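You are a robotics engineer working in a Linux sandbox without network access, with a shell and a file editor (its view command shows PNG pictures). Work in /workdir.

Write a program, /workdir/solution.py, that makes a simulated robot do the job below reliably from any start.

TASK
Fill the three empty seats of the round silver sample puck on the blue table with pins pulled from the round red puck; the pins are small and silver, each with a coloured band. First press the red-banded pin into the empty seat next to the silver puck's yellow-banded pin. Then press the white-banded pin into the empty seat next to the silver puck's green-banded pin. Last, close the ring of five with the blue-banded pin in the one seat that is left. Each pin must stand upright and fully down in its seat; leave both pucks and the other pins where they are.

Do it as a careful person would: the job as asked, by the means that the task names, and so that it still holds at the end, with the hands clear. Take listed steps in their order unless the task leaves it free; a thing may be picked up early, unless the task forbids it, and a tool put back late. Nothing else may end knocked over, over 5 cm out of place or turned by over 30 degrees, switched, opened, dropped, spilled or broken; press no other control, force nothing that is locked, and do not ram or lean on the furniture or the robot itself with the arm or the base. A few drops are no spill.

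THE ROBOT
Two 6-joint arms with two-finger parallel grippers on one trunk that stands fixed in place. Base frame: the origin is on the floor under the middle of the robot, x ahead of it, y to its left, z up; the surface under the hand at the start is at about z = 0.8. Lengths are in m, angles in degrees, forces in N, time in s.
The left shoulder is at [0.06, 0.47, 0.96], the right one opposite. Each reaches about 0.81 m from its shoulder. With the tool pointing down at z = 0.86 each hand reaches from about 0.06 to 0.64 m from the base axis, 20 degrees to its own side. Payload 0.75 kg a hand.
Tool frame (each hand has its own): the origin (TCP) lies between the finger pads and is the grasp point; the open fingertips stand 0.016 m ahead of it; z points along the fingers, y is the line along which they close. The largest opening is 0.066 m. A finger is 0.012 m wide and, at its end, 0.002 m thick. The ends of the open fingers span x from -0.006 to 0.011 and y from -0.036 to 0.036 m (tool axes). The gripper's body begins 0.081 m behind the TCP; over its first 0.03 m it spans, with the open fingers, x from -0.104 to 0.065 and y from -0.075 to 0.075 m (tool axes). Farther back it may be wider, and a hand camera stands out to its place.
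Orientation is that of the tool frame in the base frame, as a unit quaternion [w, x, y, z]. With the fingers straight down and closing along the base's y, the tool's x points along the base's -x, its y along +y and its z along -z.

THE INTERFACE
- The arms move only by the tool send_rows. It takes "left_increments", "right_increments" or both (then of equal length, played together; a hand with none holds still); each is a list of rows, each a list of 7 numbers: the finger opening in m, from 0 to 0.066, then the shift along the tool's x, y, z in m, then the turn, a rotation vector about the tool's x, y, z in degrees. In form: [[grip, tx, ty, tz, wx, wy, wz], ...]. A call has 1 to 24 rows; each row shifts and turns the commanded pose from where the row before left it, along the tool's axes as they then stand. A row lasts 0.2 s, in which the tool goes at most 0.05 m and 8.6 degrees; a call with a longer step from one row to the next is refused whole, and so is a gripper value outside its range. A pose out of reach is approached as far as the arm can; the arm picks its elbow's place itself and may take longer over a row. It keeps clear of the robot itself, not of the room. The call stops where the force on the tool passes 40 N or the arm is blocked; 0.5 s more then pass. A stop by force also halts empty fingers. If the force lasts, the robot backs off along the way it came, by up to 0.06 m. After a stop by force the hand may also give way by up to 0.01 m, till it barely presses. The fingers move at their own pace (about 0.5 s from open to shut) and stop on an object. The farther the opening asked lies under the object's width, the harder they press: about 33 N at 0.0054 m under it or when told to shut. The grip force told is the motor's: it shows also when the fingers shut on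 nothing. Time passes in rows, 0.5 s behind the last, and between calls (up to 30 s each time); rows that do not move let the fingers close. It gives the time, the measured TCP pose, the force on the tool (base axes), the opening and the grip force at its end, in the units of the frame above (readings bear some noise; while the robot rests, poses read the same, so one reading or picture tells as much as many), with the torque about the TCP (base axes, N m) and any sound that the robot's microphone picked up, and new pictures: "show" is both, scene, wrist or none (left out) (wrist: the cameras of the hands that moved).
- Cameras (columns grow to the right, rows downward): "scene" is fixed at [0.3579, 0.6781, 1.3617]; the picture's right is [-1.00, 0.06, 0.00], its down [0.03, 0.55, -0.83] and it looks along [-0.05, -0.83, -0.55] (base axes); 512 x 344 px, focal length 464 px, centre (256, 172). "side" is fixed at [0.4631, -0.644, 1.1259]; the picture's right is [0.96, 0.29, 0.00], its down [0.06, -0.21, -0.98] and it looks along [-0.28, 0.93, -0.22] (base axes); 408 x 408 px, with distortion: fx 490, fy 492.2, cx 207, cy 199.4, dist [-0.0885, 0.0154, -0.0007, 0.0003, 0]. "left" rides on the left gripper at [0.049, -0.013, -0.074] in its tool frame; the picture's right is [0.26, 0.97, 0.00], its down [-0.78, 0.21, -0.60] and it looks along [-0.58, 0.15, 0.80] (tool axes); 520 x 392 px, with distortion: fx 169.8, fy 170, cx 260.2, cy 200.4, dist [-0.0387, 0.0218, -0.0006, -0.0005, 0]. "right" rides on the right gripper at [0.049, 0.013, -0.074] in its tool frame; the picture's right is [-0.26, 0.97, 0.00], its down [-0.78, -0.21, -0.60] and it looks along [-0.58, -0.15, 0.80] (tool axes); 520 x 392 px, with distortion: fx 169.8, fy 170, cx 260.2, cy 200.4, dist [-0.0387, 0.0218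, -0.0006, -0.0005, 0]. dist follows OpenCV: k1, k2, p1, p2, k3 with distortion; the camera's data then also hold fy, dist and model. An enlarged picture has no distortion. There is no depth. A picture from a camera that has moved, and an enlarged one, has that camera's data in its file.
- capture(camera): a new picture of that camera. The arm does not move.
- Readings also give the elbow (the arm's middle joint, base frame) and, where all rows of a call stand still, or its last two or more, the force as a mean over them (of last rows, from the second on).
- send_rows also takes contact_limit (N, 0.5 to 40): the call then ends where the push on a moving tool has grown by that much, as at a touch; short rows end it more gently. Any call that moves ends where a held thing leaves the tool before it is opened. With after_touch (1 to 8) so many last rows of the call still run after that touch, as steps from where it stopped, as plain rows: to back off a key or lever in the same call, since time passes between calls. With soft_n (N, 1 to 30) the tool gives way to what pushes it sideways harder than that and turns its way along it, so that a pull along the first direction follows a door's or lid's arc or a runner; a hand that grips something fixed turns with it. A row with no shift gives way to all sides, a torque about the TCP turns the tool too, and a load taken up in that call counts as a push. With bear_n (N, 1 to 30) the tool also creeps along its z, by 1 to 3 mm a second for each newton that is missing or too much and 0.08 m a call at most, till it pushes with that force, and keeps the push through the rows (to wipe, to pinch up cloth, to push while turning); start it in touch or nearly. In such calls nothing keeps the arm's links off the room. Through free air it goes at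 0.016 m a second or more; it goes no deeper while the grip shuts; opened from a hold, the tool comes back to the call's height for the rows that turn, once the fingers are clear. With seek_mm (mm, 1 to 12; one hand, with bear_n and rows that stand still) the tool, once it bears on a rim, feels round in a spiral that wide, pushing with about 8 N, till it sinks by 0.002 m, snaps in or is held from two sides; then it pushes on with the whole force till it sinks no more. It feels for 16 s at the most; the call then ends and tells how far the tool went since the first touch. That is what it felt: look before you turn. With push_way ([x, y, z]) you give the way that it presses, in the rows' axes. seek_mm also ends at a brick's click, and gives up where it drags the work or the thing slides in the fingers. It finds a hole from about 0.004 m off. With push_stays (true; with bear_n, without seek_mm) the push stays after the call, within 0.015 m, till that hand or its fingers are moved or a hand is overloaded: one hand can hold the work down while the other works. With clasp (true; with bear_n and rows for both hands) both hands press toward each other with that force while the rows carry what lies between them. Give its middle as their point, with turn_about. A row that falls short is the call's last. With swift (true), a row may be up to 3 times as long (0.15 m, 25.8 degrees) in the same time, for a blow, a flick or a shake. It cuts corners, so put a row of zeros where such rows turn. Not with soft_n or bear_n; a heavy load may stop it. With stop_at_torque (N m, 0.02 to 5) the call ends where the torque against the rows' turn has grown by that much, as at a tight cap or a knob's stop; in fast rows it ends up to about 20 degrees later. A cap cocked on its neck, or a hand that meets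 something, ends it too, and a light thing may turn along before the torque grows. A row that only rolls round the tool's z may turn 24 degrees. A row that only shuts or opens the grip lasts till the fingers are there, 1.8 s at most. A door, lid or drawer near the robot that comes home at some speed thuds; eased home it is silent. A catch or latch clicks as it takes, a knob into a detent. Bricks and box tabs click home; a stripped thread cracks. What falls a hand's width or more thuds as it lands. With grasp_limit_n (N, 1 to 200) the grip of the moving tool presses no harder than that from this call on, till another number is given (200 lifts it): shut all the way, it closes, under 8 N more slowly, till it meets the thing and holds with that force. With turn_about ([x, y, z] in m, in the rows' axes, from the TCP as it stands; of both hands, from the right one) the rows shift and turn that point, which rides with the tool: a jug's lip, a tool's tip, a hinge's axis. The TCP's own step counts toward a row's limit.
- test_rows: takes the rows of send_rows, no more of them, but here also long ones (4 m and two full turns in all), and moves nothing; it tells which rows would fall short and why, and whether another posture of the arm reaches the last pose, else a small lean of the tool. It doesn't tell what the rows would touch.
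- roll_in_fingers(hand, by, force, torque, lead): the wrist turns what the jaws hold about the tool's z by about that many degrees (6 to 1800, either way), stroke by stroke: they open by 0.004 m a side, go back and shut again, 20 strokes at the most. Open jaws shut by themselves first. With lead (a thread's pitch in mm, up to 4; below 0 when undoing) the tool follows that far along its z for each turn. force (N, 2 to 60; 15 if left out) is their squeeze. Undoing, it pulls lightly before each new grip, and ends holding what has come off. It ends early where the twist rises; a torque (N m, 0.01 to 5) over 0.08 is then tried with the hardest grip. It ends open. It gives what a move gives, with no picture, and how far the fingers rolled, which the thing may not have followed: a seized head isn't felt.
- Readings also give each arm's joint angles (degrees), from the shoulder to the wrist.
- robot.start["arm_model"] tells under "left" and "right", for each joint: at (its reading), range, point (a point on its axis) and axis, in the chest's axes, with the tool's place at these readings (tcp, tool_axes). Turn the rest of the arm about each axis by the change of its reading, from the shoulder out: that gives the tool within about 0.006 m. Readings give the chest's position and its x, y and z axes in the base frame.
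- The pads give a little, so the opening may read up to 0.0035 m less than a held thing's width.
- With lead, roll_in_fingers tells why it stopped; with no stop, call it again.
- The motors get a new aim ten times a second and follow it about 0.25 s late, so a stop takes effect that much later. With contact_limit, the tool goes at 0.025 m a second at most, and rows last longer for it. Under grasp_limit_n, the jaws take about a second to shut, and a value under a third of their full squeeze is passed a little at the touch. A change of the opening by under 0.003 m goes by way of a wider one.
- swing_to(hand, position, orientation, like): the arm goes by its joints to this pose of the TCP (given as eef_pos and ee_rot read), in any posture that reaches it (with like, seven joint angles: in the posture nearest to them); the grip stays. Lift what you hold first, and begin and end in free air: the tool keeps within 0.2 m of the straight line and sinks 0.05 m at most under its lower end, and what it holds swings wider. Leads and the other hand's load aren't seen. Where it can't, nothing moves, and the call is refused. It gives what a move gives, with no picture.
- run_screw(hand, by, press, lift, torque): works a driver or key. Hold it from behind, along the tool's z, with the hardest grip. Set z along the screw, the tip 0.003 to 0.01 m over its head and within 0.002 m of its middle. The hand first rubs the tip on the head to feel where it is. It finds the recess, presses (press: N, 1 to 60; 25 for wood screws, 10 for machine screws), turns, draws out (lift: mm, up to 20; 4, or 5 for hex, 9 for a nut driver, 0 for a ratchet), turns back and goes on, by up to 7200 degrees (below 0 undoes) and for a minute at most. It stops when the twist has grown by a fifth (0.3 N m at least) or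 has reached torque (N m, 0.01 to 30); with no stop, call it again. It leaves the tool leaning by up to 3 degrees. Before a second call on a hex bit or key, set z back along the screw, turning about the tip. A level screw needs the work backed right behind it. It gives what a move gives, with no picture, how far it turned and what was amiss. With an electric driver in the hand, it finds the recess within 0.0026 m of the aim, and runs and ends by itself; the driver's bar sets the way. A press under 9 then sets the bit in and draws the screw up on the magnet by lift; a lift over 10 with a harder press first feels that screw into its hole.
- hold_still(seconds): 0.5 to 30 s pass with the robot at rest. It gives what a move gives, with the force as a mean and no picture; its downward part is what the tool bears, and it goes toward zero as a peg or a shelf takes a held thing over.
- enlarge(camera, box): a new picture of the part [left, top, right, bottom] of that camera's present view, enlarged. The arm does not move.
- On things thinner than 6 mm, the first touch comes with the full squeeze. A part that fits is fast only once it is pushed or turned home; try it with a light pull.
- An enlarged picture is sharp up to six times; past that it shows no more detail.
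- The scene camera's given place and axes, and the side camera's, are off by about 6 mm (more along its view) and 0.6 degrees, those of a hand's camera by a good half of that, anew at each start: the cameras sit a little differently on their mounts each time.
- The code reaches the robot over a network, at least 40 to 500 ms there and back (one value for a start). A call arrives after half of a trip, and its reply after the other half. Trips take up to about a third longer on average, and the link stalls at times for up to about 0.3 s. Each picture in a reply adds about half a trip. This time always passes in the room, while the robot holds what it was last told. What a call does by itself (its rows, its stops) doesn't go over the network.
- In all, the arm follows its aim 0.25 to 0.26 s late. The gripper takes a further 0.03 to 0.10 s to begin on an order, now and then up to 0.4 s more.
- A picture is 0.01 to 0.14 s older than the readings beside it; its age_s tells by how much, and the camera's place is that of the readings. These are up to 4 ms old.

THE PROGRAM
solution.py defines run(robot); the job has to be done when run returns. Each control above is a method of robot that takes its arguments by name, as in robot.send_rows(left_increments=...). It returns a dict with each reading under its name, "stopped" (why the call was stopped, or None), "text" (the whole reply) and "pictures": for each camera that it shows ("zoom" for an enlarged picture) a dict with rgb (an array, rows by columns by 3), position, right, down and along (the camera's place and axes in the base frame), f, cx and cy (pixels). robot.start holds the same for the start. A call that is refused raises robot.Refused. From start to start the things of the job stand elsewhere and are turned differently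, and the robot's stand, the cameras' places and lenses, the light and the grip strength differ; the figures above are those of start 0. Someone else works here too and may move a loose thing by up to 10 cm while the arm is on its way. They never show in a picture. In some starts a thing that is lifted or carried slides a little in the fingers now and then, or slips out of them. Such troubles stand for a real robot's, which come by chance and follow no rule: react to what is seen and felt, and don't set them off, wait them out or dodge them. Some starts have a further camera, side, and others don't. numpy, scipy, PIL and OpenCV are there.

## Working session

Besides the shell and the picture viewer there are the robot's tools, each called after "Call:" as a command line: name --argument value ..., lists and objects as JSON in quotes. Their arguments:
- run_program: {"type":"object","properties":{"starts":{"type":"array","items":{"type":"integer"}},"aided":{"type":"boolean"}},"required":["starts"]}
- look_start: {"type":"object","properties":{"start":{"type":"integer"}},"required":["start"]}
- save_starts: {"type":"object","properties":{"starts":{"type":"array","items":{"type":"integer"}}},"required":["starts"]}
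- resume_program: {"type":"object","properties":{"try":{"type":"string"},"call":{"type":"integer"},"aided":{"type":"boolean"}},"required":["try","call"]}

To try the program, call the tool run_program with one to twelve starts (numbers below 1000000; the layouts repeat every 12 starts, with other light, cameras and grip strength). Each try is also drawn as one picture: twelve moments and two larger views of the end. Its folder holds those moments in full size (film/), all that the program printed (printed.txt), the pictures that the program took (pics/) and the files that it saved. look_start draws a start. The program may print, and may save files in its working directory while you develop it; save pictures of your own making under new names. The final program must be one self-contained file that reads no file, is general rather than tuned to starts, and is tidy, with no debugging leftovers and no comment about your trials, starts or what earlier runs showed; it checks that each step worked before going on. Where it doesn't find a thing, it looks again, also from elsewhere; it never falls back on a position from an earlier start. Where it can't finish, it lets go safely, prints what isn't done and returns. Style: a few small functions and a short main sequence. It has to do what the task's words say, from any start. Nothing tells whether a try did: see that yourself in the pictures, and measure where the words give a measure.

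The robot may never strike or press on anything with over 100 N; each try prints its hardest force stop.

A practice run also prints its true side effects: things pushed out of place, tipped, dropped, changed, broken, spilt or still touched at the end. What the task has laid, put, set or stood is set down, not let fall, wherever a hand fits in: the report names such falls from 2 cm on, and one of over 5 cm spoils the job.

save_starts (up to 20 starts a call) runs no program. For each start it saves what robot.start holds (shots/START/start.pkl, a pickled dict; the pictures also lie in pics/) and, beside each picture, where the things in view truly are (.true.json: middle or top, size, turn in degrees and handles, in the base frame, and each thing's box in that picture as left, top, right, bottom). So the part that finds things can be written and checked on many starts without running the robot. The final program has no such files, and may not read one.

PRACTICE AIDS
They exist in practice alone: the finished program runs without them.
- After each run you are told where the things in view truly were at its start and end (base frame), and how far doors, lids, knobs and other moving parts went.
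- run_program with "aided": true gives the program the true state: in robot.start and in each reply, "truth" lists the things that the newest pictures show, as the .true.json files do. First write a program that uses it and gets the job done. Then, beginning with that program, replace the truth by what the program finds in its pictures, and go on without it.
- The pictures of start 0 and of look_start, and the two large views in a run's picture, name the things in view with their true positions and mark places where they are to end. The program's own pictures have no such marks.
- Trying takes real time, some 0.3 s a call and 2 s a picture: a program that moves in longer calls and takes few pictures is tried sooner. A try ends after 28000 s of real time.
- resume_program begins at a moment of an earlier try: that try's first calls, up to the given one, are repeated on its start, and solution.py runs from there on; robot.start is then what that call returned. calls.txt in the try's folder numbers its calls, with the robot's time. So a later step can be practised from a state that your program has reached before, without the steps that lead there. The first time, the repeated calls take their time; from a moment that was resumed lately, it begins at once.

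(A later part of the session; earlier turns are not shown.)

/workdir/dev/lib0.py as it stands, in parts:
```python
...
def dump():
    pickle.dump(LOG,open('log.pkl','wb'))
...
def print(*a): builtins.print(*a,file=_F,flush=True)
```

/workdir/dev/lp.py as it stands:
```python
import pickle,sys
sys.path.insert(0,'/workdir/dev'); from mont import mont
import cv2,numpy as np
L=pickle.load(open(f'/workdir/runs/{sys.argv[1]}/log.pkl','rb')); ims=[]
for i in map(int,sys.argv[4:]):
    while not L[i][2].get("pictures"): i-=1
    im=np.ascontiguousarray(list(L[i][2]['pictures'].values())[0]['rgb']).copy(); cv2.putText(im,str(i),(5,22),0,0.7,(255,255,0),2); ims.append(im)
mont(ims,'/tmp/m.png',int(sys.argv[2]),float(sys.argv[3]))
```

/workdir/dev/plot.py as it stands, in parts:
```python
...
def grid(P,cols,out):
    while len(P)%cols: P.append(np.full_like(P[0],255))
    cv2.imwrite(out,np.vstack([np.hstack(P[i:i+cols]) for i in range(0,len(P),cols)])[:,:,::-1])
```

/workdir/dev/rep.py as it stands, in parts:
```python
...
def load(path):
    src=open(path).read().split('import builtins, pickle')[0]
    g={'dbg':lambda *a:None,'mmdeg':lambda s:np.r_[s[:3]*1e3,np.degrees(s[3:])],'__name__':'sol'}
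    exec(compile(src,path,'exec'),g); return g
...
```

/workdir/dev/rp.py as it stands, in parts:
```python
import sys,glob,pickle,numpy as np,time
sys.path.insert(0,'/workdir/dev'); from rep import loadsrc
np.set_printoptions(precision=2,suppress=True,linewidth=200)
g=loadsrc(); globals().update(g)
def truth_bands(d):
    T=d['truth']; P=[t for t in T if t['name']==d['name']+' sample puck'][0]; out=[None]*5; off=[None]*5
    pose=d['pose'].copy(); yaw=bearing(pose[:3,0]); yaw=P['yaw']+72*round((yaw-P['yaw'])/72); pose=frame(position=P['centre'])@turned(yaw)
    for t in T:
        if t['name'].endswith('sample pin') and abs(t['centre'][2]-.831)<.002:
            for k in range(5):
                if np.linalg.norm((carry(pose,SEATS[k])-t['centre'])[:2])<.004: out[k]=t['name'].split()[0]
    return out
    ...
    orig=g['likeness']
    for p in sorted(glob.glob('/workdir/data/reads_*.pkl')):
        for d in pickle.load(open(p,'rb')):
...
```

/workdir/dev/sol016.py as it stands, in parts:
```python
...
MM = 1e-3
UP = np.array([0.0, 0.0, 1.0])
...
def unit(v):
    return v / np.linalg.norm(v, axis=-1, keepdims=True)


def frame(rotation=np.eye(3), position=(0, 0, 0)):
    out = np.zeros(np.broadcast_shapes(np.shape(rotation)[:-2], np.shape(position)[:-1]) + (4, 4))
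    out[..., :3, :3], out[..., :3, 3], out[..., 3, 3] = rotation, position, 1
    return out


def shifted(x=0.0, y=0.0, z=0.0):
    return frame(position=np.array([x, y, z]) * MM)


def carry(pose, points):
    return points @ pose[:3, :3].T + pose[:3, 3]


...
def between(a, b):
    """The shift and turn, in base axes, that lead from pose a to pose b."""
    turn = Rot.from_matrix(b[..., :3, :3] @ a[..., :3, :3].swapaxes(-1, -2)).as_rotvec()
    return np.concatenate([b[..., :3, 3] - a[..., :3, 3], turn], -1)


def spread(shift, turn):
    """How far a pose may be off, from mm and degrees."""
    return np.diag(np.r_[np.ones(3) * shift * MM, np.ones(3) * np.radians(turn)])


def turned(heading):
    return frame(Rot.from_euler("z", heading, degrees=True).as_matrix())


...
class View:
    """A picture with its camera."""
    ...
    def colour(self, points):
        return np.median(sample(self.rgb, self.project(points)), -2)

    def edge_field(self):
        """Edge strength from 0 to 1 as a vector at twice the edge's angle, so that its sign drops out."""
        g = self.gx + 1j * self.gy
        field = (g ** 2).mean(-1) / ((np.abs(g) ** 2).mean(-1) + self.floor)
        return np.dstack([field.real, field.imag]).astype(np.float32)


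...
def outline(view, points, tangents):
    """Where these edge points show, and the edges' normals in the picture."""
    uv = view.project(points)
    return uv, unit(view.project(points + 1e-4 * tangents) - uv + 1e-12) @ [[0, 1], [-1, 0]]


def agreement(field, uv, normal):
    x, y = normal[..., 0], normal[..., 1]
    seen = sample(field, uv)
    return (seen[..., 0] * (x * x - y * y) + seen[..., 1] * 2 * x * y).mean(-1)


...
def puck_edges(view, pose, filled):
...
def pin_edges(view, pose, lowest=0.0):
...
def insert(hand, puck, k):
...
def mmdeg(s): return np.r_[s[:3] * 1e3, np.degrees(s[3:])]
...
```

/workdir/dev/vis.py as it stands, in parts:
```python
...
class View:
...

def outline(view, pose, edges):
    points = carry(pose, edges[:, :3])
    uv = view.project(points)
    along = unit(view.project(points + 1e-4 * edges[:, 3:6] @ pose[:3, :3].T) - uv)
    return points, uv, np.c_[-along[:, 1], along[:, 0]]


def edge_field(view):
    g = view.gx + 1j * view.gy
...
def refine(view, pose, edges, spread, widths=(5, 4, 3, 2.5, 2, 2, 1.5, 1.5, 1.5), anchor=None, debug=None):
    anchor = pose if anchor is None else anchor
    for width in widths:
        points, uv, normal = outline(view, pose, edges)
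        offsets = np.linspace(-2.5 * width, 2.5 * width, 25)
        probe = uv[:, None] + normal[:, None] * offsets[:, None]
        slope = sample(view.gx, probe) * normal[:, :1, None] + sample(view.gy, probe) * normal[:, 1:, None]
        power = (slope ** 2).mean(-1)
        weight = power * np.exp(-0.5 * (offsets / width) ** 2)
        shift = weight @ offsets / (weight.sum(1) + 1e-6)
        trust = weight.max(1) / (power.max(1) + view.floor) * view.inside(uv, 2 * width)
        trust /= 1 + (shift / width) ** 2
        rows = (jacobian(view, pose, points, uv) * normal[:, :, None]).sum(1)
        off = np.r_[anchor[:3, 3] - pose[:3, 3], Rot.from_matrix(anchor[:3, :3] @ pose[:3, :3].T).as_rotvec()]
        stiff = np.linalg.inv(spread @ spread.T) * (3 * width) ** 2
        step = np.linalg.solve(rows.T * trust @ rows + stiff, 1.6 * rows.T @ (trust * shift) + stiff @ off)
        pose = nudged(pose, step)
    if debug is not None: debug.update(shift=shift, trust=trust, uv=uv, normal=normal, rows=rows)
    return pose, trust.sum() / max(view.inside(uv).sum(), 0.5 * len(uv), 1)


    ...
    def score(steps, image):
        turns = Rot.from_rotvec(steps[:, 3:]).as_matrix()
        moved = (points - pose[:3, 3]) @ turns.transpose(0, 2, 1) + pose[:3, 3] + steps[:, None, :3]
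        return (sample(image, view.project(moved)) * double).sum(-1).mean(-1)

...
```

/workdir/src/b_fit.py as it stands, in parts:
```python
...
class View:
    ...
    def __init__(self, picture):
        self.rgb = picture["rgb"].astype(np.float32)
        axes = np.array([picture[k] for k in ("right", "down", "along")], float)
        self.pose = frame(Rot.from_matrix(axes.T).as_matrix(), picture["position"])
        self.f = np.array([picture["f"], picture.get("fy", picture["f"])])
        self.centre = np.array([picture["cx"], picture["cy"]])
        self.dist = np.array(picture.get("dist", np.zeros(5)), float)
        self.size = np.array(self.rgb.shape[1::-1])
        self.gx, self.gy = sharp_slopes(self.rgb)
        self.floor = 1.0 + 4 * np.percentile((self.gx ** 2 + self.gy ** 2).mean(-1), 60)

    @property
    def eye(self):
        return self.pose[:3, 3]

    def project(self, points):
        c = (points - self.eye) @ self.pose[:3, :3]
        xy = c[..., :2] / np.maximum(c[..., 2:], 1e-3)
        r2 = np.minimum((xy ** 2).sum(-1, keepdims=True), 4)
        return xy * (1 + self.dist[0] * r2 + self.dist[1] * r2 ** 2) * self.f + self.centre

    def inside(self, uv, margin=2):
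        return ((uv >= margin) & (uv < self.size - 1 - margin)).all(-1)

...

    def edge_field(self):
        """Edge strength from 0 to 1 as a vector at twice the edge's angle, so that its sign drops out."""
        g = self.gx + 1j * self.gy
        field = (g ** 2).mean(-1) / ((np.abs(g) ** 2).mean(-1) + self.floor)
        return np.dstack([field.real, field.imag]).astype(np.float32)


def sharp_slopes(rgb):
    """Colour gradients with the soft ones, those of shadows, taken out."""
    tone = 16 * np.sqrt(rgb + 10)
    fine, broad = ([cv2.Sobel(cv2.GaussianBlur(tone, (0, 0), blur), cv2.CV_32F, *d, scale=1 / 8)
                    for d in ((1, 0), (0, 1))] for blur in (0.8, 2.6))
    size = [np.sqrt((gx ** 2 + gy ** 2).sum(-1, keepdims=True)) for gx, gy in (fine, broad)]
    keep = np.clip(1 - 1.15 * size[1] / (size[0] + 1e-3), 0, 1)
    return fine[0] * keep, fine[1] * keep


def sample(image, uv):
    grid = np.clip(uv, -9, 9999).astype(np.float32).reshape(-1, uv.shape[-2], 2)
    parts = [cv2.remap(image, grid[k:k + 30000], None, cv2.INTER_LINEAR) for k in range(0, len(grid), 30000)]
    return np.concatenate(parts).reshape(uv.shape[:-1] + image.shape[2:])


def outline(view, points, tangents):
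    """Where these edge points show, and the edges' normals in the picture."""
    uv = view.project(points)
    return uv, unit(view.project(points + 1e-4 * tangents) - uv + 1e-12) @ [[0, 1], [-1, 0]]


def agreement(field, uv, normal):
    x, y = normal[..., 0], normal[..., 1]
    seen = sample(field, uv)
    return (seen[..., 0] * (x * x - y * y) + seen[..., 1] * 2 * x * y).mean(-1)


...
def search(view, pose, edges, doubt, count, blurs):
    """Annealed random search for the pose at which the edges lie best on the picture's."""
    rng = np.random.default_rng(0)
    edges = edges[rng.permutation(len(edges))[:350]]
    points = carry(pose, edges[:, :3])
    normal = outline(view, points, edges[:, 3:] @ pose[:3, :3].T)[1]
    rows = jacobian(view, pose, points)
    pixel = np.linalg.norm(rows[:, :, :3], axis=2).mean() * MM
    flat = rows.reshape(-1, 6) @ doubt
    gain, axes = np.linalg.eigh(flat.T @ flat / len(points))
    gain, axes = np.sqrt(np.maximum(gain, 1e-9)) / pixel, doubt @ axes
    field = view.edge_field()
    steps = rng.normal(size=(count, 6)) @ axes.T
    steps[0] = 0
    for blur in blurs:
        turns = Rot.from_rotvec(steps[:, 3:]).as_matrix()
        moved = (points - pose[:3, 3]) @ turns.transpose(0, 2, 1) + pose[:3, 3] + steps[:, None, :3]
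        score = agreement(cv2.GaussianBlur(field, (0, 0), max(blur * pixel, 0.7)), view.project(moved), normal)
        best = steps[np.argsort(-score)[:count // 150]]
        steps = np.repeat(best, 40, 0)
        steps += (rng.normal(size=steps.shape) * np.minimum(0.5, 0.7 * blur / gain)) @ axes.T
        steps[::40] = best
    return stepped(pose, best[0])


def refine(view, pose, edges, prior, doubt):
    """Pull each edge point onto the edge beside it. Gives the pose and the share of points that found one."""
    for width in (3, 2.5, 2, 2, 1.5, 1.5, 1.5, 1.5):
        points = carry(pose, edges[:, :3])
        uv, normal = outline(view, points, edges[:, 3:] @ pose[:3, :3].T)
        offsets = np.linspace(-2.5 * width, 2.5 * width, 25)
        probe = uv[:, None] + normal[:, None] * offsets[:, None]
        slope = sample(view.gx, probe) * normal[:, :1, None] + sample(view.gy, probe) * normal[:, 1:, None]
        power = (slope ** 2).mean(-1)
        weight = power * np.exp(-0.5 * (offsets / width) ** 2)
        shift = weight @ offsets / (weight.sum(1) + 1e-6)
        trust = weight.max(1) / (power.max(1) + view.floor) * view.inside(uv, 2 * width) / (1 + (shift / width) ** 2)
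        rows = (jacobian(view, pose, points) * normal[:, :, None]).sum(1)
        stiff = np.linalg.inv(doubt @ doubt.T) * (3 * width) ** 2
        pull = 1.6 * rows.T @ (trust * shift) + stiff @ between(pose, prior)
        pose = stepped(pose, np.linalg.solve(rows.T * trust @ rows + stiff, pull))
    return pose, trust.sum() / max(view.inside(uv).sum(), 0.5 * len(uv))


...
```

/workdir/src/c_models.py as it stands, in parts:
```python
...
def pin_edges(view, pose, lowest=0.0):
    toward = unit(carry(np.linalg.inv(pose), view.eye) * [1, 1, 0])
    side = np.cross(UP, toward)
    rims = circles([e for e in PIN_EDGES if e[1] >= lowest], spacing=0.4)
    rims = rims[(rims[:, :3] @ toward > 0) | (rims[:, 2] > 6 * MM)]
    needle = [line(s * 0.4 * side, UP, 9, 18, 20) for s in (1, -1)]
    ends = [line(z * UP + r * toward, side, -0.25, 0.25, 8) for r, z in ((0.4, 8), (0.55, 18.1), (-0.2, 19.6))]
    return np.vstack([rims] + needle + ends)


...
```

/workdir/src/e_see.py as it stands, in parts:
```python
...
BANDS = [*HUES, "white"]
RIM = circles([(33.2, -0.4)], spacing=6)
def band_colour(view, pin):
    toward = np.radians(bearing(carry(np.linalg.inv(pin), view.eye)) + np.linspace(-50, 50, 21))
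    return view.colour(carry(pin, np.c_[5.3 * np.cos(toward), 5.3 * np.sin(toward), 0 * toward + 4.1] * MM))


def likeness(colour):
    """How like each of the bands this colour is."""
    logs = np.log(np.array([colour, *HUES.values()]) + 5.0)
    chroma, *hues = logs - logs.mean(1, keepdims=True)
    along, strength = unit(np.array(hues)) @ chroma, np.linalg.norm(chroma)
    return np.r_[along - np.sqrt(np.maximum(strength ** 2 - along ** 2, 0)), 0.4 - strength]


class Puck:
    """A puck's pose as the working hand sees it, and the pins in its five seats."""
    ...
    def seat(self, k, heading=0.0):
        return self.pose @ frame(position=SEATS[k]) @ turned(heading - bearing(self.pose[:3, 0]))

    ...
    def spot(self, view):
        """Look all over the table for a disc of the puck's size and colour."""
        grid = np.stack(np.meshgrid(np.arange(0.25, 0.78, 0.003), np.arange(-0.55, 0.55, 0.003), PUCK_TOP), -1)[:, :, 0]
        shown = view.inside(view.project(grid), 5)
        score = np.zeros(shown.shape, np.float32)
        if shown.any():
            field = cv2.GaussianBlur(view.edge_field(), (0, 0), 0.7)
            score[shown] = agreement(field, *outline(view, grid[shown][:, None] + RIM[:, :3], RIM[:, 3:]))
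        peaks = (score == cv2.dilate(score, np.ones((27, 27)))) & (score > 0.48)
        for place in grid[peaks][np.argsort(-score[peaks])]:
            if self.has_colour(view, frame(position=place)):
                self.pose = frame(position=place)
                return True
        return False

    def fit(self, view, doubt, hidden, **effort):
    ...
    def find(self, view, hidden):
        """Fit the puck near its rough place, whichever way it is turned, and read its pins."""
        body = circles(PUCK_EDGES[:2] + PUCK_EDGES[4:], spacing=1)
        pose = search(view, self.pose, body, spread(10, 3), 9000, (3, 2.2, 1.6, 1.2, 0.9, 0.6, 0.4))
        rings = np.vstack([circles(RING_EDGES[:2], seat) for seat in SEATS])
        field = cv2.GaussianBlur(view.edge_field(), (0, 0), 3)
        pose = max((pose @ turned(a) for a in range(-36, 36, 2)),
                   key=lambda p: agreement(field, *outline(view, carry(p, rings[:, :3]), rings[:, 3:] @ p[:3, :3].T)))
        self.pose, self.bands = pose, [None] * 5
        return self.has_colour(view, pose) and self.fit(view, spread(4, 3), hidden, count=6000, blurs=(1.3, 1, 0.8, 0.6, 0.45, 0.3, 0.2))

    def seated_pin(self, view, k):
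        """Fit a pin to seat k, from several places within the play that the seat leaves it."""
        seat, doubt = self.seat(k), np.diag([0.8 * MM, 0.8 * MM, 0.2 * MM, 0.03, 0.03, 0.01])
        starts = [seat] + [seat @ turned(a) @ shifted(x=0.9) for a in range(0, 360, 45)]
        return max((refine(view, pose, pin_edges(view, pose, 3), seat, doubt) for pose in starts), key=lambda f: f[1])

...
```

```bash
cd /workdir && sed -i "s/^g=loadsrc(); globals().update(g)/g=loadsrc(); globals().update({k:v for k,v in g.items() if k[0]!='_'})/" dev/rp.py && OMP_NUM_THREADS=1 timeout 560 python3 dev/rp.py
```

```text
014_start4 32 ['white', None, None, None, None] ['green', 'yellow', None, None, None]
014_start4 81 [None, None, None, None, None] ['green', 'yellow', 'red', None, None]
014_start4 128 ['white', None, None, None, 'yellow'] ['green', 'yellow', 'red', None, 'white']
015_start0 32 ['yellow', None, None, None, None] ['yellow', None, None, None, 'green']
015_start0 77 ['yellow', None, None, None, None] ['yellow', 'red', None, None, 'green']
015_start0 144 ['yellow', None, None, None, None] ['yellow', 'red', None, 'white', 'green']
015_start11 32 ['green', None, None, None, None] ['green', 'yellow', None, None, None]
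015_start11 75 ['white', None, None, None, None] ['green', 'yellow', 'red', None, None]
015_start11 118 ['white', None, None, None, 'yellow'] ['green', 'yellow', 'red', None, 'white']
015_start19 34 [None, None, None, None, None] ['green', 'yellow', None, None, None]
015_start19 101 [None, None, None, None, None] ['green', 'yellow', 'red', None, None]
015_start19 156 [None, None, None, None, None] ['green', 'yellow', 'red', None, 'white']
015_start3 32 ['white', None, None, None, None] ['yellow', None, None, None, 'green']
015_start3 81 ['white', 'red', None, None, None] ['yellow', 'red', None, None, 'green']
016_start20 32 [None, None, None, None, None] [None, 'green', 'yellow', None, None]
016_start20 79 [None, None, None, None, None] [None, 'green', 'yellow', 'red', None]
016_start20 122 [None, None, None, None, None] ['white', 'green', 'yellow', 'red', None]
016_start21 32 [None, None, None, None, None] [None, None, None, 'green', 'yellow']
016_start21 77 ['white', None, None, None, None] ['red', None, None, 'green', 'yellow']
016_start21 149 ['red', None, None, None, None] ['red', None, None, 'green', 'yellow']
016_start22 34 [None, None, None, None, None] [None, None, 'green', 'yellow', None]
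016_start22 79 [None, None, None, None, None] [None, None, 'green', 'yellow', 'red']
016_start22 132 [None, 'white', None, None, None] [None, 'white', 'green', 'yellow', 'red']
016_start23 32 ['white', None, None, None, None] ['green', 'yellow', None, None, None]
016_start23 86 ['white', None, None, None, None] ['green', 'yellow', 'red', None, None]
016_start23 165 ['white', None, None, None, 'yellow'] ['green', 'yellow', 'red', None, 'white']
016_start24 36 ['yellow', None, None, None, None] ['yellow', None, None, None, 'green']
016_start24 113 ['yellow', None, None, None, None] ['yellow', 'red', None, None, 'green']
016_start24 170 ['white', None, None, None, None] ['yellow', 'red', None, 'white', 'green']
016_start25 34 [None, None, None, None, None] ['green', 'yellow', None, None, None]
016_start25 83 [None, None, None, None, None] ['green', 'yellow', 'red', None, None]
016_start25 142 [None, None, None, None, None] ['green', 'yellow', 'red', None, 'white']
016_start27 32 ['white', None, None, None, None] ['yellow', None, None, None, 'green']
016_start27 79 ['white', 'yellow', None, None, None] ['yellow', 'red', None, None, 'green']
016_start27 148 ['white', 'red', None, None, None] ['yellow', 'red', None, 'white', 'green']
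016_start28 36 ['white', None, None, None, None] ['green', 'yellow', None, None, None]
016_start28 79 [None, None, None, None, None] ['green', 'yellow', 'red', None, None]
016_start28 122 ['white', None, None, None, 'yellow'] ['green', 'yellow', 'red', None, 'white']
016_start29 32 [None, None, None, None, None] [None, 'green', 'yellow', None, None]
016_start29 75 [None, None, None, None, None] [None, 'green', 'yellow', 'red', None]
016_start29 128 ['white', None, None, None, None] ['white', 'green', 'yellow', 'red', None]
016_start30 32 [None, 'white', None, None, None] [None, 'green', 'yellow', None, None]
016_start31 32 [None, None, None, None, None] ['green', 'yellow', None, None, None]
016_start31 93 [None, None, None, None, None] ['green', 'yellow', 'red', None, None]
146 44 1.24 s each
[(0.0, 'green', '015_start19', 34), (0.0, 'green', '015_start19', 101), (0.0, 'green', '015_start19', 156), (0.0, 'green', '015_start3', 32), (0.0, 'green', '015_start3', 81), (0.0, 'green', '016_start20', 79), (0.0, 'green', '016_start20', 122), (0.0, 'green', '016_start21', 32)]
[(0.34, None, '016_start22', 57), (0.34, None, '016_start26', 10), (0.36, None, '016_start21', 10), (0.36, None, '016_start22', 110), (0.36, None, '016_start30', 10)]
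[(np.float64(-0.4), 'green', '014_start4', 32), (np.float64(-0.4), 'green', '014_start4', 81), (np.float64(-0.4), 'green', '014_start4', 128), (np.float64(-0.4), 'green', '015_start0', 32), (np.float64(-0.4), 'green', '015_start0', 77), (np.float64(-0.4), 'green', '015_start0', 144), (np.float64(-0.4), 'green', '015_start11', 75), (np.float64(-0.4), 'green', '015_start11', 118)]
```

```bash
cd /workdir && python3 - <<'E'
import glob,pickle
for p in sorted(glob.glob('/workdir/data/reads_*.pkl')):
    run=p[20:-4]; L=pickle.load(open(f'/workdir/runs/{run}/log.pkl','rb')); D=pickle.load(open(p,'rb')); held={d['i'] for d in pickle.load(open(p.replace('reads_','pins_'),'rb'))}
    for d in D:
        if d['i'] in held: d['pic']=L[d['i']-1][2]['pictures']['zoom']
    pickle.dump(D,open(p,'wb'))
E
cat > dev/rp2.py <<'E'
import sys; sys.path.insert(0,'/workdir/dev'); from rp import *
R=[]
for p in sorted(glob.glob('/workdir/data/reads_*.pkl')):
    for d in pickle.load(open(p,'rb')):
        v=View(d['pic']); v.pose=d['cam']; pk=Puck(d['name']); pk.pose=d['pose']; tb=truth_bands(d); field=v.edge_field()
        for k in range(5):
            pose,q=pk.seated_pin(v,k); e=pin_edges(v,pose,3); 
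            sc=lambda e:agreement(field,*outline(v,carry(pose,e[:,:3]),e[:,3:]@pose[:3,:3].T))
            l=likeness(band_colour(v,pose)); m=0
            if tb[k]: j=BANDS.index(tb[k]); m=l[j]-np.delete(l,j).max()
            tip=v.colour(carry(pose,np.outer(np.linspace(18.2,19,5),UP)*MM))
            R.append((p[20:-4],d['i'],tb[k],q,sc(e),sc(e[-64:-24]),sc(e[:-64]),m,likeness(tip)[1],np.linalg.norm(between(pk.seat(k),pose)[:2])*1e3))
pickle.dump(R,open('/tmp/rp2.pkl','wb'))
F=[r for r in R if r[2]]; E=[r for r in R if not r[2]]
for j,n in ((3,'q'),(4,'all'),(5,'needle'),(6,'rims'),(8,'tip'),(9,'off')): print(n,np.sort([r[j] for r in F])[:8],np.median([r[j] for r in F]).round(2),np.sort([r[j] for r in F])[-2:],'|',np.sort([r[j] for r in E])[-8:])
for r in sorted(F,key=lambda r:r[7])[:8]: print(r[:3],np.array(r[3:]))
for r in sorted(F,key=lambda r:r[3])[:4]: print(r[:3],np.array(r[3:]))
E
OMP_NUM_THREADS=1 timeout 560 python3 dev/rp2.py
```

```text
q [0.39 0.45 0.45 0.45 0.46 0.46 0.47 0.47] 0.59 [0.69 0.69] | [0.35 0.36 0.36 0.36 0.37 0.37 0.38 0.41]
all [0.24 0.27 0.29 0.32 0.35 0.35 0.35 0.36] 0.57 [0.71 0.72] | [0.13 0.13 0.13 0.13 0.13 0.15 0.16 0.18]
needle [-0.05 -0.03 -0.02  0.14  0.15  0.15  0.16  0.21] 0.54 [0.91 0.91] | [-0.08 -0.08 -0.08 -0.07 -0.07 -0.06 -0.05 -0.05]
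rims [0.28 0.29 0.32 0.33 0.35 0.35 0.36 0.36] 0.6 [0.78 0.78] | [0.19 0.19 0.19 0.19 0.19 0.2  0.2  0.22]
tip [-0.06 -0.06 -0.04  0.    0.02  0.02  0.02  0.04] 0.49 [0.67 0.68] | [0.04 0.04 0.04 0.04 0.05 0.05 0.05 0.05]
off [0.   0.01 0.01 0.01 0.01 0.01 0.02 0.02] 0.18 [1.23 1.23] | [1.21 1.23 1.29 1.3  1.32 1.33 1.38 1.4 ]
('016_start21', 149, 'green') [ 0.6   0.49  0.29  0.51 -0.12  0.41  0.07]
('016_start29', 56, 'white') [0.56 0.66 0.45 0.73 0.13 0.57 0.34]
('016_start29', 106, 'white') [0.64 0.59 0.65 0.62 0.14 0.57 0.85]
('016_start29', 128, 'white') [0.61 0.53 0.65 0.54 0.15 0.58 0.8 ]
('015_start19', 178, 'white') [0.59 0.56 0.51 0.6  0.16 0.52 1.12]
('015_start19', 134, 'white') [0.39 0.35 0.21 0.43 0.16 0.02 0.39]
('016_start25', 60, 'white') [0.61 0.63 0.82 0.62 0.16 0.55 0.1 ]
('016_start29', 149, 'white') [0.62 0.57 0.6  0.57 0.16 0.59 0.86]
('015_start19', 134, 'white') [0.39 0.35 0.21 0.43 0.16 0.02 0.39]
('016_start23', 193, 'white') [0.45 0.35 0.75 0.28 0.25 0.5  0.63]
('015_start19', 156, 'white') [0.45 0.42 0.15 0.52 0.17 0.04 0.54]
('016_start23', 165, 'red') [0.45 0.44 0.48 0.47 0.57 0.56 0.74]
```

```bash
cd /workdir && grep -E "settle at|dq|pressed" runs/016_start24/out.txt | awk '$1>=43 && $1<=86' | cut -c1-118 | head -44; python3 - <<'E'
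import glob,re,numpy as np
N=[]
for p in sorted(glob.glob('/workdir/runs/01[456]_*/out.txt')):
    n=0
    for l in open(p):
        if 'approach' in l and n: N.append((n,kind,p[14:-8])); n=0
        if 'approach' in l: kind=l.split()[2]
        n+='settle at' in l
    if n: N.append((n,kind,p[14:-8]))
for k in ('red','silver'): print(k,np.bincount([n for n,kk,_ in N if kk==k]))
print([x for x in N if x[0]>9])
E
```

```text
 43       dq [ 0.    2.1   0.   -0.32 -2.18  0.5 ] miss [ 0.11 -0.1  -0.02  0.11  0.18 -0.11] sag [-0.06 -0.82 -0.07 -
 44   settle at [ 1.41 -0.02 10.5 ] miss 0.75 
 45       dq [ 0.    0.61  0.   -0.19 -0.21  0.44] miss [-0.03  0.07 -0.05  0.15 -0.05 -0.16] sag [-0.09 -0.79 -0.07 -
 46   settle at [1.   0.18 5.41] miss 0.17 
 47       dq [0.  0.9 0.  0.  0.  0. ] miss [-0.02 -0.6  -0.12  0.23  0.07 -0.28] sag [-0.08 -0.81 -0.05 -0.22 -0.11  
 48   settle at [ 0.83 -0.07  3.61] miss 0.47 dipped
 49       dq [0.   0.68 0.   0.   0.   0.  ] miss [-0.04 -0.59 -0.2   0.17  0.2  -0.13] sag [-0.08 -0.81 -0.05 -0.22 -
 50   settle at [ 0.99 -0.17  3.6 ] miss 0.65 dipped
 51       dq [0.   0.68 0.   0.   0.   0.  ] miss [ 0.05 -0.63 -0.1  -0.09  0.01  0.11] sag [-0.08 -0.81 -0.05 -0.22 -
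 52   settle at [ 1.72 -0.52  3.58] miss 1.47 dipped
 53       dq [ 0.   -0.31  0.   -0.25  0.42  0.68] miss [ 0.    0.15 -0.04  0.16 -0.12 -0.17] sag [-0.08 -0.81 -0.05 -
 54   settle at [ 1.17 -0.34  4.84] miss 0.64 
 55       dq [0.   0.83 0.   0.   0.   0.  ] miss [ 0.05 -0.64 -0.07  0.12 -0.    0.1 ] sag [-0.08 -0.85 -0.04 -0.26 -
 56   settle at [ 1.05 -1.16  3.54] miss 1.39 dipped
 57       dq [ 0.   -0.29  0.   -0.62  0.23  1.59] miss [ 0.09 -0.04 -0.09  0.37  0.36 -0.22] sag [-0.08 -0.85 -0.04 -
 58   settle at [ 0.43 -1.43  6.33] miss 1.70 
 59       dq [ 0.    0.1   0.   -0.86 -0.16  2.16] miss [ 0.07 -0.04 -0.09  0.17  0.18 -0.05] sag [-0.1  -0.84 -0.02 -
 60   settle at [ 0.8  -0.49  6.16] miss 0.67 
 61       dq [0.   0.99 0.   0.   0.   0.  ] miss [ 0.09 -0.62 -0.15  0.24  0.1  -0.09] sag [-0.12 -0.83 -0.   -0.39 -
 62   settle at [ 0.39 -1.87  3.49] miss 1.91 dipped
 63       dq [ 0.   -0.27  0.   -1.01  0.06  2.53] miss [ 0.07 -0.   -0.1  -0.18  0.22  0.27] sag [-0.12 -0.83 -0.   -
 64   settle at [ 0.86 -0.12  6.29] miss 0.33 
 65       dq [0.   1.01 0.   0.   0.   0.  ] miss [ 0.04 -0.54 -0.24  0.18  0.01  0.02] sag [-0.14 -0.83  0.02 -0.35 -
 66   settle at [ 0.69 -1.03  3.43] miss 1.13 dipped
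 67       dq [ 0.   -0.29  0.   -0.54  0.14  1.36] miss [-0.03 -0.04 -0.01  0.26 -0.1  -0.04] sag [-0.14 -0.83  0.02 -
 68   settle at [ 1.45 -0.45  6.1 ] miss 0.72 
 69       dq [ 0.    0.03  0.   -0.29  0.15  0.83] miss [ 0.07 -0.02  0.05 -0.31 -0.2   0.34] sag [-0.13 -0.81  0.03 -
 70   settle at [1.39 0.3  6.07] miss 0.42 
 71       dq [0.   0.98 0.   0.   0.   0.  ] miss [ 0.08 -0.69  0.07  0.17 -0.17  0.09] sag [-0.15 -0.81  0.02 -0.33 -
 72   settle at [ 0.88 -0.9   3.47] miss 1.09 dipped
 73       dq [ 0.   -0.29  0.   -0.46  0.19  1.16] miss [-0.04 -0.04 -0.05  0.17 -0.   -0.12] sag [-0.15 -0.81  0.02 -
 74   settle at [1.38 0.16 6.23] miss 0.32 
 75       dq [0. 1. 0. 0. 0. 0.] miss [ 0.05 -0.62 -0.11  0.2   0.11 -0.02] sag [-0.14 -0.8   0.03 -0.38 -0.19  0.12] 
 76   settle at [ 0.63 -0.86  3.38] miss 0.96 dipped
 77       dq [ 0.   -0.29  0.   -0.44  0.12  1.07] miss [ 0.05 -0.09 -0.    0.25 -0.05  0.04] sag [-0.14 -0.8   0.03 -
 78   settle at [ 1.43 -0.78  6.66] miss 0.97 
 79       dq [ 0.    0.11  0.   -0.48  0.11  1.35] miss [ 0.05  0.    0.05 -0.02  0.01 -0.17] sag [-0.15 -0.78  0.03 -
 80   settle at [ 0.42 -0.28  5.3 ] miss 0.56 
 81       dq [0.   0.89 0.   0.   0.   0.  ] miss [ 0.02 -0.31  0.07 -0.21 -0.14  0.31] sag [-0.16 -0.78  0.02 -0.44 -
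 82   settle at [-0.77 -0.87  0.3 ] miss 0.84 dipped
 83       dq [0.   1.22 0.   0.   0.   0.  ] miss [-0.1  -0.88 -0.47  0.21  0.14 -0.39] sag [-0.16 -0.78  0.02 -0.44 -
 84   pressed [ 0.98 -0.61 -0.17]
 85       dq [0. 0. 0. 0. 0. 0.] miss [ 0.07 -0.03 -0.02 -0.31  0.09  0.29] sag [-0.16 -0.78  0.02 -0.44 -0.18  0.16] 
red [ 0  0  0  3 39  9  5  3  0  1  0  0  1]
silver [ 0  0  0  1 18 12  7  3  3  3  4  0  0  2  1  0  1  1  0  0  0  2  0  0
  0  0  0  0  0  0  2]
[(16, 'silver', '015_start0'), (14, 'silver', '015_start19'), (10, 'silver', '015_start19'), (12, 'red', '015_start2'), (10, 'silver', '015_start2'), (10, 'silver', '015_start8'), (13, 'silver', '016_start20'), (30, 'silver', '016_start21'), (21, 'silver', '016_start23'), (21, 'silver', '016_start24'), (10, 'silver', '016_start24'), (17, 'silver', '016_start27'), (30, 'silver', '016_start30'), (13, 'silver', '016_start31')]
```

```bash
cd /workdir && cat > /tmp/e.py <<'E'
import sys; sys.path.insert(0,'/workdir/dev'); from ed import *
sub('b_fit.py','''        self.floor = 1.0 + 4 * np.percentile((self.gx ** 2 + self.gy ** 2).mean(-1), 60)
''','''        self.floor = 1.0 + 4 * np.percentile((self.gx ** 2 + self.gy ** 2).mean(-1), 60)
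        self.field = edge_field(self.gx + 1j * self.gy, self.floor)
''')
cut('b_fit.py','    def edge_field','def sharp_slopes','''    def blurred(self, pixels):
        return cv2.GaussianBlur(self.field, (0, 0), pixels)


''')
sub('b_fit.py','def sample(','''def edge_field(slopes, floor):
    """Edge strength from 0 to 1 as a vector at twice the edge's angle, so that its sign drops out."""
    field = (slopes ** 2).mean(-1) / ((np.abs(slopes) ** 2).mean(-1) + floor)
    return np.dstack([field.real, field.imag]).astype(np.float32)


def sample(''')
cut('b_fit.py','def outline','def agreement','''def outline(view, pose, edges):
    """Where these edges show when their thing has this pose, and their normals in the picture."""
    points = carry(pose, edges[..., :3])
    uv = view.project(points)
    return uv, unit(view.project(points + 1e-4 * edges[..., 3:] @ pose[:3, :3].T) - uv + 1e-12) @ [[0, 1], [-1, 0]]


''')
sub('b_fit.py','normal = outline(view, points, edges[:, 3:] @ pose[:3, :3].T)[1]','normal = outline(view, pose, edges)[1]')
sub('b_fit.py','    field = view.edge_field()\n','')
sub('b_fit.py','cv2.GaussianBlur(field, (0, 0), max(blur * pixel, 0.7))','view.blurred(max(blur * pixel, 0.7))')
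sub('b_fit.py','uv, normal = outline(view, points, edges[:, 3:] @ pose[:3, :3].T)','uv, normal = outline(view, pose, edges)')
sub('b_fit.py','Gives the pose and the share of points that found one.','Gives the pose and how well it fits, from 0 to 1.')
sub('b_fit.py','''    return pose, trust.sum() / max(view.inside(uv).sum(), 0.5 * len(uv))''','''    return pose, agreement(view.field, *outline(view, pose, edges)) / max(view.inside(uv).mean(), 0.5)''')
sub('e_see.py','''            field = cv2.GaussianBlur(view.edge_field(), (0, 0), 0.7)
            score[shown] = agreement(field, *outline(view, grid[shown][:, None] + RIM[:, :3], RIM[:, 3:]))''','''            rims = RIM + np.pad(grid[shown], ((0, 0), (0, 3)))[:, None]
            score[shown] = agreement(view.blurred(0.7), *outline(view, frame(), rims))''')
cut('e_see.py','        field = cv2.GaussianBlur(view.edge_field(), (0, 0), 3)','        self.pose, self.bands = pose','''        field = view.blurred(3)
        pose = max((pose @ turned(a) for a in range(-36, 36, 2)),
                   key=lambda p: agreement(field, *outline(view, p, rings)))
''')
E
python3 /tmp/e.py
cat > dev/rp2.py <<'E'
import sys; sys.path.insert(0,'/workdir/dev'); from rp import *
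R=[];Q=[]
for p in sorted(glob.glob('/workdir/data/reads_*.pkl')):
    for d in pickle.load(open(p,'rb')):
        v=View(d['pic']); v.pose=d['cam']; pk=Puck(d['name']); pk.pose=d['pose']; tb=truth_bands(d)
        e=puck_edges(v,pk.pose,tb); Q.append([refine(v,pk.pose@o,e,pk.pose@o,spread(1.5,.8))[1] for o in (frame(),shifted(2.2),turned(30),shifted(0,5),shifted(0,0,3))])
        for k in range(5):
            pose,q=pk.seated_pin(v,k)
            l=likeness(band_colour(v,pose)); m=0
            if tb[k]: j=BANDS.index(tb[k]); m=l[j]-np.delete(l,j).max()
            R.append((p[20:-4],d['i'],tb[k],q,m,np.linalg.norm(between(pk.seat(k),pose)[:2])*1e3))
F=[r for r in R if r[2]]; E=[r for r in R if not r[2]]
print(np.sort([r[3] for r in F])[:12],np.sort([r[3] for r in E])[-8:])
for r in sorted(F,key=lambda r:r[4])[:4]: print(r[:3],np.array(r[3:]))
for r in sorted(F,key=lambda r:r[3])[:4]: print(r[:3],np.array(r[3:]))
print(np.percentile(Q,[0,5,50,95,100],axis=0))
E
cat > dev/pf.py <<'E'
import sys; sys.path.insert(0,'/workdir/dev'); from rp import *
Q=[]
for p in sorted(glob.glob('/workdir/data/pins_*.pkl'))[int(sys.argv[1])::2]:
    D=pickle.load(open(p,'rb')); last=-99
    for d in D:
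        v=View(d['pic']); v.pose=d['cam']; P=d['pose']
        first=d['i']-last>12; last=d['i']
        if first: cur=ref=d['post']; continue
        before=P@cur; R2=np.kron(np.eye(2),before[:3,:3])
        loc,ql=refine(v,before,pin_edges(v,before),before,spread(0.15,1))
        doubt=R2@np.diag(np.r_[np.array([1.3,0.3,1.3])*MM,np.radians([1.5,7,0.1])])
        free,qf=fit(v,before,lambda q:pin_edges(v,q),doubt,2400)
        e=lambda a: mmdeg(between(np.eye(4),np.linalg.inv(before)@a))[:5]
        Q.append((ql,qf)); take=qf>ql+0.06
        cur=np.linalg.inv(P)@(free if take else loc)
        tt=[t['tilt'] for t in d['truth'] if t['name'].endswith('sample pin')]
        if qf>ql+0.04 or max(ql,qf)<0.38 or (max(tt)>7 and abs(e(loc)[4])>1.5): print(p[19:-4],d['i'],'%.2f %.2f'%(ql,qf),e(loc),e(free),'*'*bool(take),max(tt))
print(len(Q),np.percentile(np.max(Q,1),[0,1,5,50]))
E
export OMP_NUM_THREADS=1; timeout 560 python3 dev/rp2.py & (timeout 560 python3 dev/pf.py 0); wait
```

```text
014_start4 32 0.22 0.57 [ 0.06  0.02  0.04 -0.03  0.04] [-0.36 -0.03 -1.36  0.24 -1.  ] * 2
014_start4 48 0.44 0.59 [ 0.19  0.07  0.16 -0.2   0.38] [ 0.58  0.09  0.16 -0.13 -1.15] * 1
015_start11 32 0.28 0.55 [-0.07 -0.03 -0.04 -0.12 -0.05] [-0.25 -0.01 -0.89  0.12 -0.82] * 1
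015_start11 81 0.43 0.49 [-0.02  0.    0.01 -0.03  0.09] [-0.54 -0.05  0.56 -0.09  0.73]  1
015_start11 87 0.37 0.23 [-0.03 -0.01 -0.03  0.08 -0.25] [ -1.7    0.2   -1.15   0.32 -23.43]  1
016_start21 48 0.44 0.52 [ 0.01 -0.01 -0.   -0.21 -0.2 ] [  1.08  -0.11   0.37  -0.74 -19.78] * 1
016_start21 93 0.29 0.47 [-0.08 -0.06 -0.03  0.36 -0.77] [  0.76   0.03   0.59   0.07 -11.07] * 10
016_start23 38 0.31 0.52 [-0.09  0.03 -0.07  0.3  -0.42] [-0.29  0.03 -0.94  0.56 -0.83] * 2
016_start23 86 0.21 0.47 [ 0.07  0.01  0.07 -0.39  0.23] [-0.48 -0.12 -1.41 -0.24 -1.52] * 1
016_start23 100 0.30 0.41 [-0.03  0.04 -0.03 -0.5  -0.31] [ 0.89  0.02  0.55 -0.11 -9.96] * 9
016_start23 134 0.35 0.28 [ 0.   -0.02 -0.01  0.48 -0.07] [ -0.67  -0.12  -1.05   0.55 -14.05]  1
016_start29 75 0.31 0.52 [-0.11  0.04 -0.07 -0.15 -0.2 ] [-0.36 -0.06 -0.71  0.01 -1.85] * 1
016_start29 140 0.37 0.59 [-0.05  0.03 -0.05 -0.41 -0.61] [  0.89   0.05   0.74   0.17 -14.91] * 14
016_start29 142 0.42 0.48 [0.04 0.   0.02 0.04 0.13] [-0.21  0.   -0.07  0.06  6.18] * 6
280 [0.35 0.4  0.42 0.51]
[0.35 0.35 0.36 0.38 0.38 0.39 0.4  0.41 0.41 0.42 0.42 0.44] [0.28 0.29 0.29 0.3  0.3  0.3  0.32 0.35]
('016_start21', 149, 'green') [ 0.53 -0.12  0.07]
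('016_start29', 56, 'white') [0.66 0.14 0.34]
('016_start29', 106, 'white') [0.59 0.14 0.85]
('015_start19', 134, 'white') [0.36 0.15 0.36]
('016_start23', 141, 'white') [0.35 0.25 0.51]
('016_start23', 193, 'white') [0.35 0.25 0.63]
('015_start19', 134, 'white') [0.36 0.15 0.36]
('016_start28', 143, 'white') [0.38 0.33 0.81]
[[0.54 0.24 0.07 0.05 0.28]
 [0.56 0.25 0.14 0.08 0.31]
 [0.67 0.28 0.16 0.12 0.37]
 [0.74 0.33 0.19 0.17 0.58]
 [0.76 0.35 0.2  0.19 0.73]]
```

```bash
cd /workdir && OMP_NUM_THREADS=1 timeout 560 python3 dev/pf.py 1
```

```text
015_start19 54 0.33 0.55 [ 0.02 -0.04  0.06  0.36  0.26] [-0.24  0.03 -0.95  0.54  0.09] * 1
015_start19 113 0.38 0.24 [-0.01 -0.01  0.   -0.11 -0.06] [ -0.61   0.06  -0.99  -0.39 -10.22]  1
016_start20 87 0.37 0.21 [-0.03 -0.03 -0.08  0.35 -0.1 ] [ -0.4    0.17  -0.96  -0.46 -18.52]  1
016_start20 93 0.36 0.38 [ 0.03  0.04  0.05 -0.14  0.16] [ 0.76  0.06 -0.14  0.01 -0.42]  1
016_start22 148 0.34 0.32 [-0.06 -0.01 -0.06  0.04 -0.21] [ -0.72   0.09  -0.94   0.04 -22.42]  2
016_start22 150 0.40 0.50 [-0.04  0.02 -0.04 -0.13 -0.05] [-0.02  0.01 -1.01 -0.39 -0.31] * 2
016_start24 182 0.45 0.51 [-0.01  0.02 -0.01 -0.24  0.72] [ 0.18  0.06 -0.49 -0.42  2.76] * 3
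016_start30 80 0.29 0.32 [-0.03 -0.04 -0.03  0.69 -0.57] [  1.89  -0.05   0.85  -0.17 -23.44]  16
016_start30 82 0.30 0.61 [-0.02  0.01 -0.02  0.28 -0.23] [  1.15   0.04   0.69  -1.31 -14.11] * 16
253 [0.32 0.37 0.4  0.53]
```

```bash
cd /workdir && cat > /tmp/e.py <<'E'
import sys; sys.path.insert(0,'/workdir/dev'); from ed import *
sub('c_models.py','UP, 9, 18, 20)','UP, 9, 18, 45)')
sub('c_models.py','side, -0.25, 0.25, 8)','side, -0.25, 0.25, 14)')
E
python3 /tmp/e.py; sed -i 's/qf>ql+0.06/qf>ql+0.09/; s/\[int(sys.argv\[1\])::2\]//' dev/pf.py
export OMP_NUM_THREADS=1; timeout 570 python3 dev/rp2.py > /tmp/a.txt & (timeout 570 python3 dev/pf.py); wait; cat /tmp/a.txt
```

```text
014_start4 32 0.25 0.56 [ 0.06  0.01  0.03  0.07 -0.09] [-0.31 -0.02 -1.42  0.29 -1.  ] * 2
014_start4 48 0.51 0.63 [ 0.21  0.08  0.18 -0.18  0.29] [ 0.62  0.11  0.12 -0.11 -1.07] * 1
015_start11 32 0.30 0.56 [-0.07 -0.03 -0.04 -0.09  0.01] [-0.22 -0.01 -0.93  0.13 -0.79] * 1
015_start11 78 0.49 0.53 [-0.01 -0.02  0.02  0.13  0.08] [-0.41 -0.07  0.4   0.07  0.84]  0
015_start11 81 0.46 0.52 [-0.02  0.    0.01 -0.06  0.1 ] [-0.43 -0.04  0.38 -0.13  0.97]  1
015_start19 54 0.37 0.57 [ 0.01 -0.03  0.07  0.41  0.22] [-0.24  0.04 -0.94  0.52 -0.03] * 1
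016_start20 87 0.36 0.35 [-0.03 -0.04 -0.08  0.44 -0.11] [-0.14 -0.09 -0.21  0.5   1.36]  1
016_start21 48 0.46 0.53 [ 0.01 -0.01 -0.   -0.36 -0.24] [  1.08  -0.14   0.4   -0.77 -20.12]  1
016_start21 93 0.29 0.46 [-0.07 -0.07 -0.03  0.62 -0.87] [  0.76   0.02   0.61   0.22 -11.04] * 10
016_start22 148 0.38 0.51 [-0.07  0.01 -0.07  0.01 -0.23] [ 0.07  0.05 -1.15 -0.11 -0.73] * 2
016_start23 27 0.49 0.54 [ 0.02  0.05 -0.02 -0.14 -0.22] [ 0.35  0.06 -0.39 -0.87  0.01]  1
016_start23 38 0.33 0.53 [-0.08  0.03 -0.07  0.42 -0.42] [-0.26  0.05 -0.99  0.67 -0.71] * 2
016_start23 86 0.24 0.49 [ 0.08  0.01  0.07 -0.49  0.21] [-0.44 -0.13 -1.45 -0.34 -1.61] * 1
016_start23 100 0.34 0.42 [-0.03  0.05 -0.03 -0.73 -0.28] [ 0.9   0.02  0.53 -0.13 -9.9 ]  9
016_start23 102 0.34 0.45 [-0.01  0.03 -0.01 -0.31 -0.15] [ 0.97  0.06  0.47  0.62 -9.5 ] * 9
016_start23 134 0.36 0.46 [ 0.01 -0.03 -0.    0.71 -0.06] [-0.69 -0.02  0.18  0.17  7.19] * 1
016_start24 182 0.44 0.50 [-0.01  0.02 -0.01 -0.24  0.84] [ 0.21  0.07 -0.53 -0.42  2.92]  3
016_start29 75 0.35 0.54 [-0.11  0.04 -0.07 -0.13 -0.11] [-0.32 -0.06 -0.74  0.01 -1.89] * 1
016_start29 140 0.37 0.57 [-0.06  0.06 -0.07 -0.75 -0.75] [  0.88   0.06   0.77   0.07 -14.97] * 14
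016_start30 80 0.30 0.59 [-0.05 -0.06 -0.03  0.93 -0.72] [  0.88  -0.01   0.98  -1.17 -14.94] * 16
533 [0.36 0.41 0.44 0.53]
[0.32 0.36 0.39 0.42 0.42 0.43 0.43 0.43 0.44 0.44 0.44 0.45] [0.23 0.24 0.24 0.25 0.26 0.26 0.27 0.29]
('016_start21', 149, 'green') [ 0.49 -0.12  0.07]
('016_start29', 56, 'white') [0.62 0.13 0.32]
('016_start29', 106, 'white') [0.59 0.14 0.82]
('016_start29', 128, 'white') [0.58 0.15 0.9 ]
('015_start19', 134, 'white') [0.32 0.16 0.34]
('015_start19', 156, 'white') [0.36 0.17 0.55]
('016_start31', 74, 'green') [0.39 0.94 0.16]
('016_start23', 141, 'white') [0.42 0.24 0.66]
[[0.54 0.24 0.07 0.05 0.28]
 [0.56 0.25 0.14 0.08 0.31]
 [0.67 0.28 0.16 0.12 0.37]
 [0.74 0.33 0.19 0.17 0.58]
 [0.76 0.35 0.2  0.19 0.73]]
```

```bash
cd /workdir && python3 - <<'E'
import subprocess,cv2,numpy as np,re
ims=[]
for run,i in (('015_start19',134),('016_start21',48)):
    subprocess.run(['python3','dev/lp.py',run,'1','1.0',str(i)]); ims.append(cv2.imread('/tmp/m.png'))
h=min(i.shape[0] for i in ims); w=min(i.shape[1] for i in ims); ims=[i[:h,:w] for i in ims]
cv2.imwrite('/tmp/m.png',np.hstack(ims))
E
```

```text
(no output)
```

View /tmp/m.png

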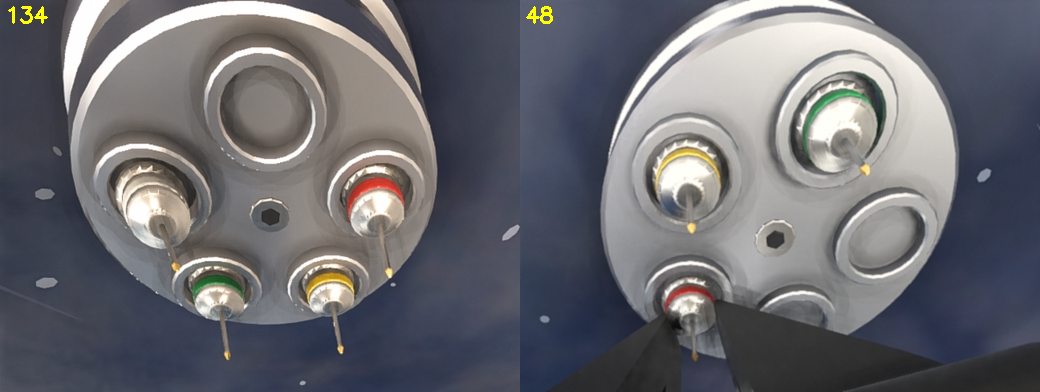

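```bash
cd /workdir && python3 - <<'E'
import pickle,glob
for p in sorted(glob.glob('/workdir/runs/01[456]_*/log.pkl')):
    L=pickle.load(open(p,'rb')); s=[]
    for i,(n,kw,r) in enumerate(L):
        for t in r.get('truth') or []:
            if t['name'].endswith('sample pin') and t['tilt']>5 and n=='enlarge': s.append((i,t['name'][0],t['tilt'],t['centre'][2]))
    if s: print(p[14:-8],len(L),s[:3],s[-1],len(s))
E
```

```text
015_start19 180 [(133, 'w', 16, 0.832), (134, 'w', 16, 0.832), (136, 'w', 16, 0.832)] (167, 'w', 16, 0.832) 20
016_start21 150 [(93, 'w', 10, 0.833), (95, 'w', 11, 0.836), (97, 'w', 12, 0.833)] (144, 'w', 16, 0.832) 27
016_start23 195 [(100, 'w', 9, 0.834), (102, 'w', 9, 0.836), (104, 'w', 9, 0.837)] (132, 'w', 10, 0.832) 17
016_start29 151 [(140, 'b', 14, 0.832), (142, 'b', 6, 0.832)] (142, 'b', 6, 0.832) 2
016_start30 101 [(80, 'r', 16, 0.832), (82, 'r', 16, 0.835), (84, 'r', 16, 0.832)] (99, 'r', 17, 0.836) 11
```

```bash
cd /workdir && python3 - <<'E'
import numpy as np
r=np.random.default_rng(0); n=100000
a=r.random(n)<0.7
red=np.where(a[:,None],np.c_[np.full(n,.435),r.uniform(-.3,.1,n)],np.c_[r.uniform(.35,.58,n),np.full(n,-.1)])+r.choice([-.05,0,.05],(n,2))
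d=r.uniform(.1,.29,n); b=np.radians(r.uniform(45,115,n)); sil=red+d[:,None]*np.c_[np.cos(b),np.sin(b)]
ok=(np.linalg.norm(sil,axis=1)<.64)&(np.linalg.norm(red,axis=1)<.64)
m=np.min([np.maximum(np.linalg.norm(red-s,axis=1),np.linalg.norm(sil-s,axis=1)) for s in ([.06,.47],[.06,-.47])],0)[ok]
print([(t,(m>t).mean().round(3)) for t in (.68,.70,.72,.73,.74,.75,.76)])
E
```

```text
[(0.68, np.float64(0.186)), (0.7, np.float64(0.108)), (0.72, np.float64(0.056)), (0.73, np.float64(0.037)), (0.74, np.float64(0.023)), (0.75, np.float64(0.014)), (0.76, np.float64(0.008))]
```

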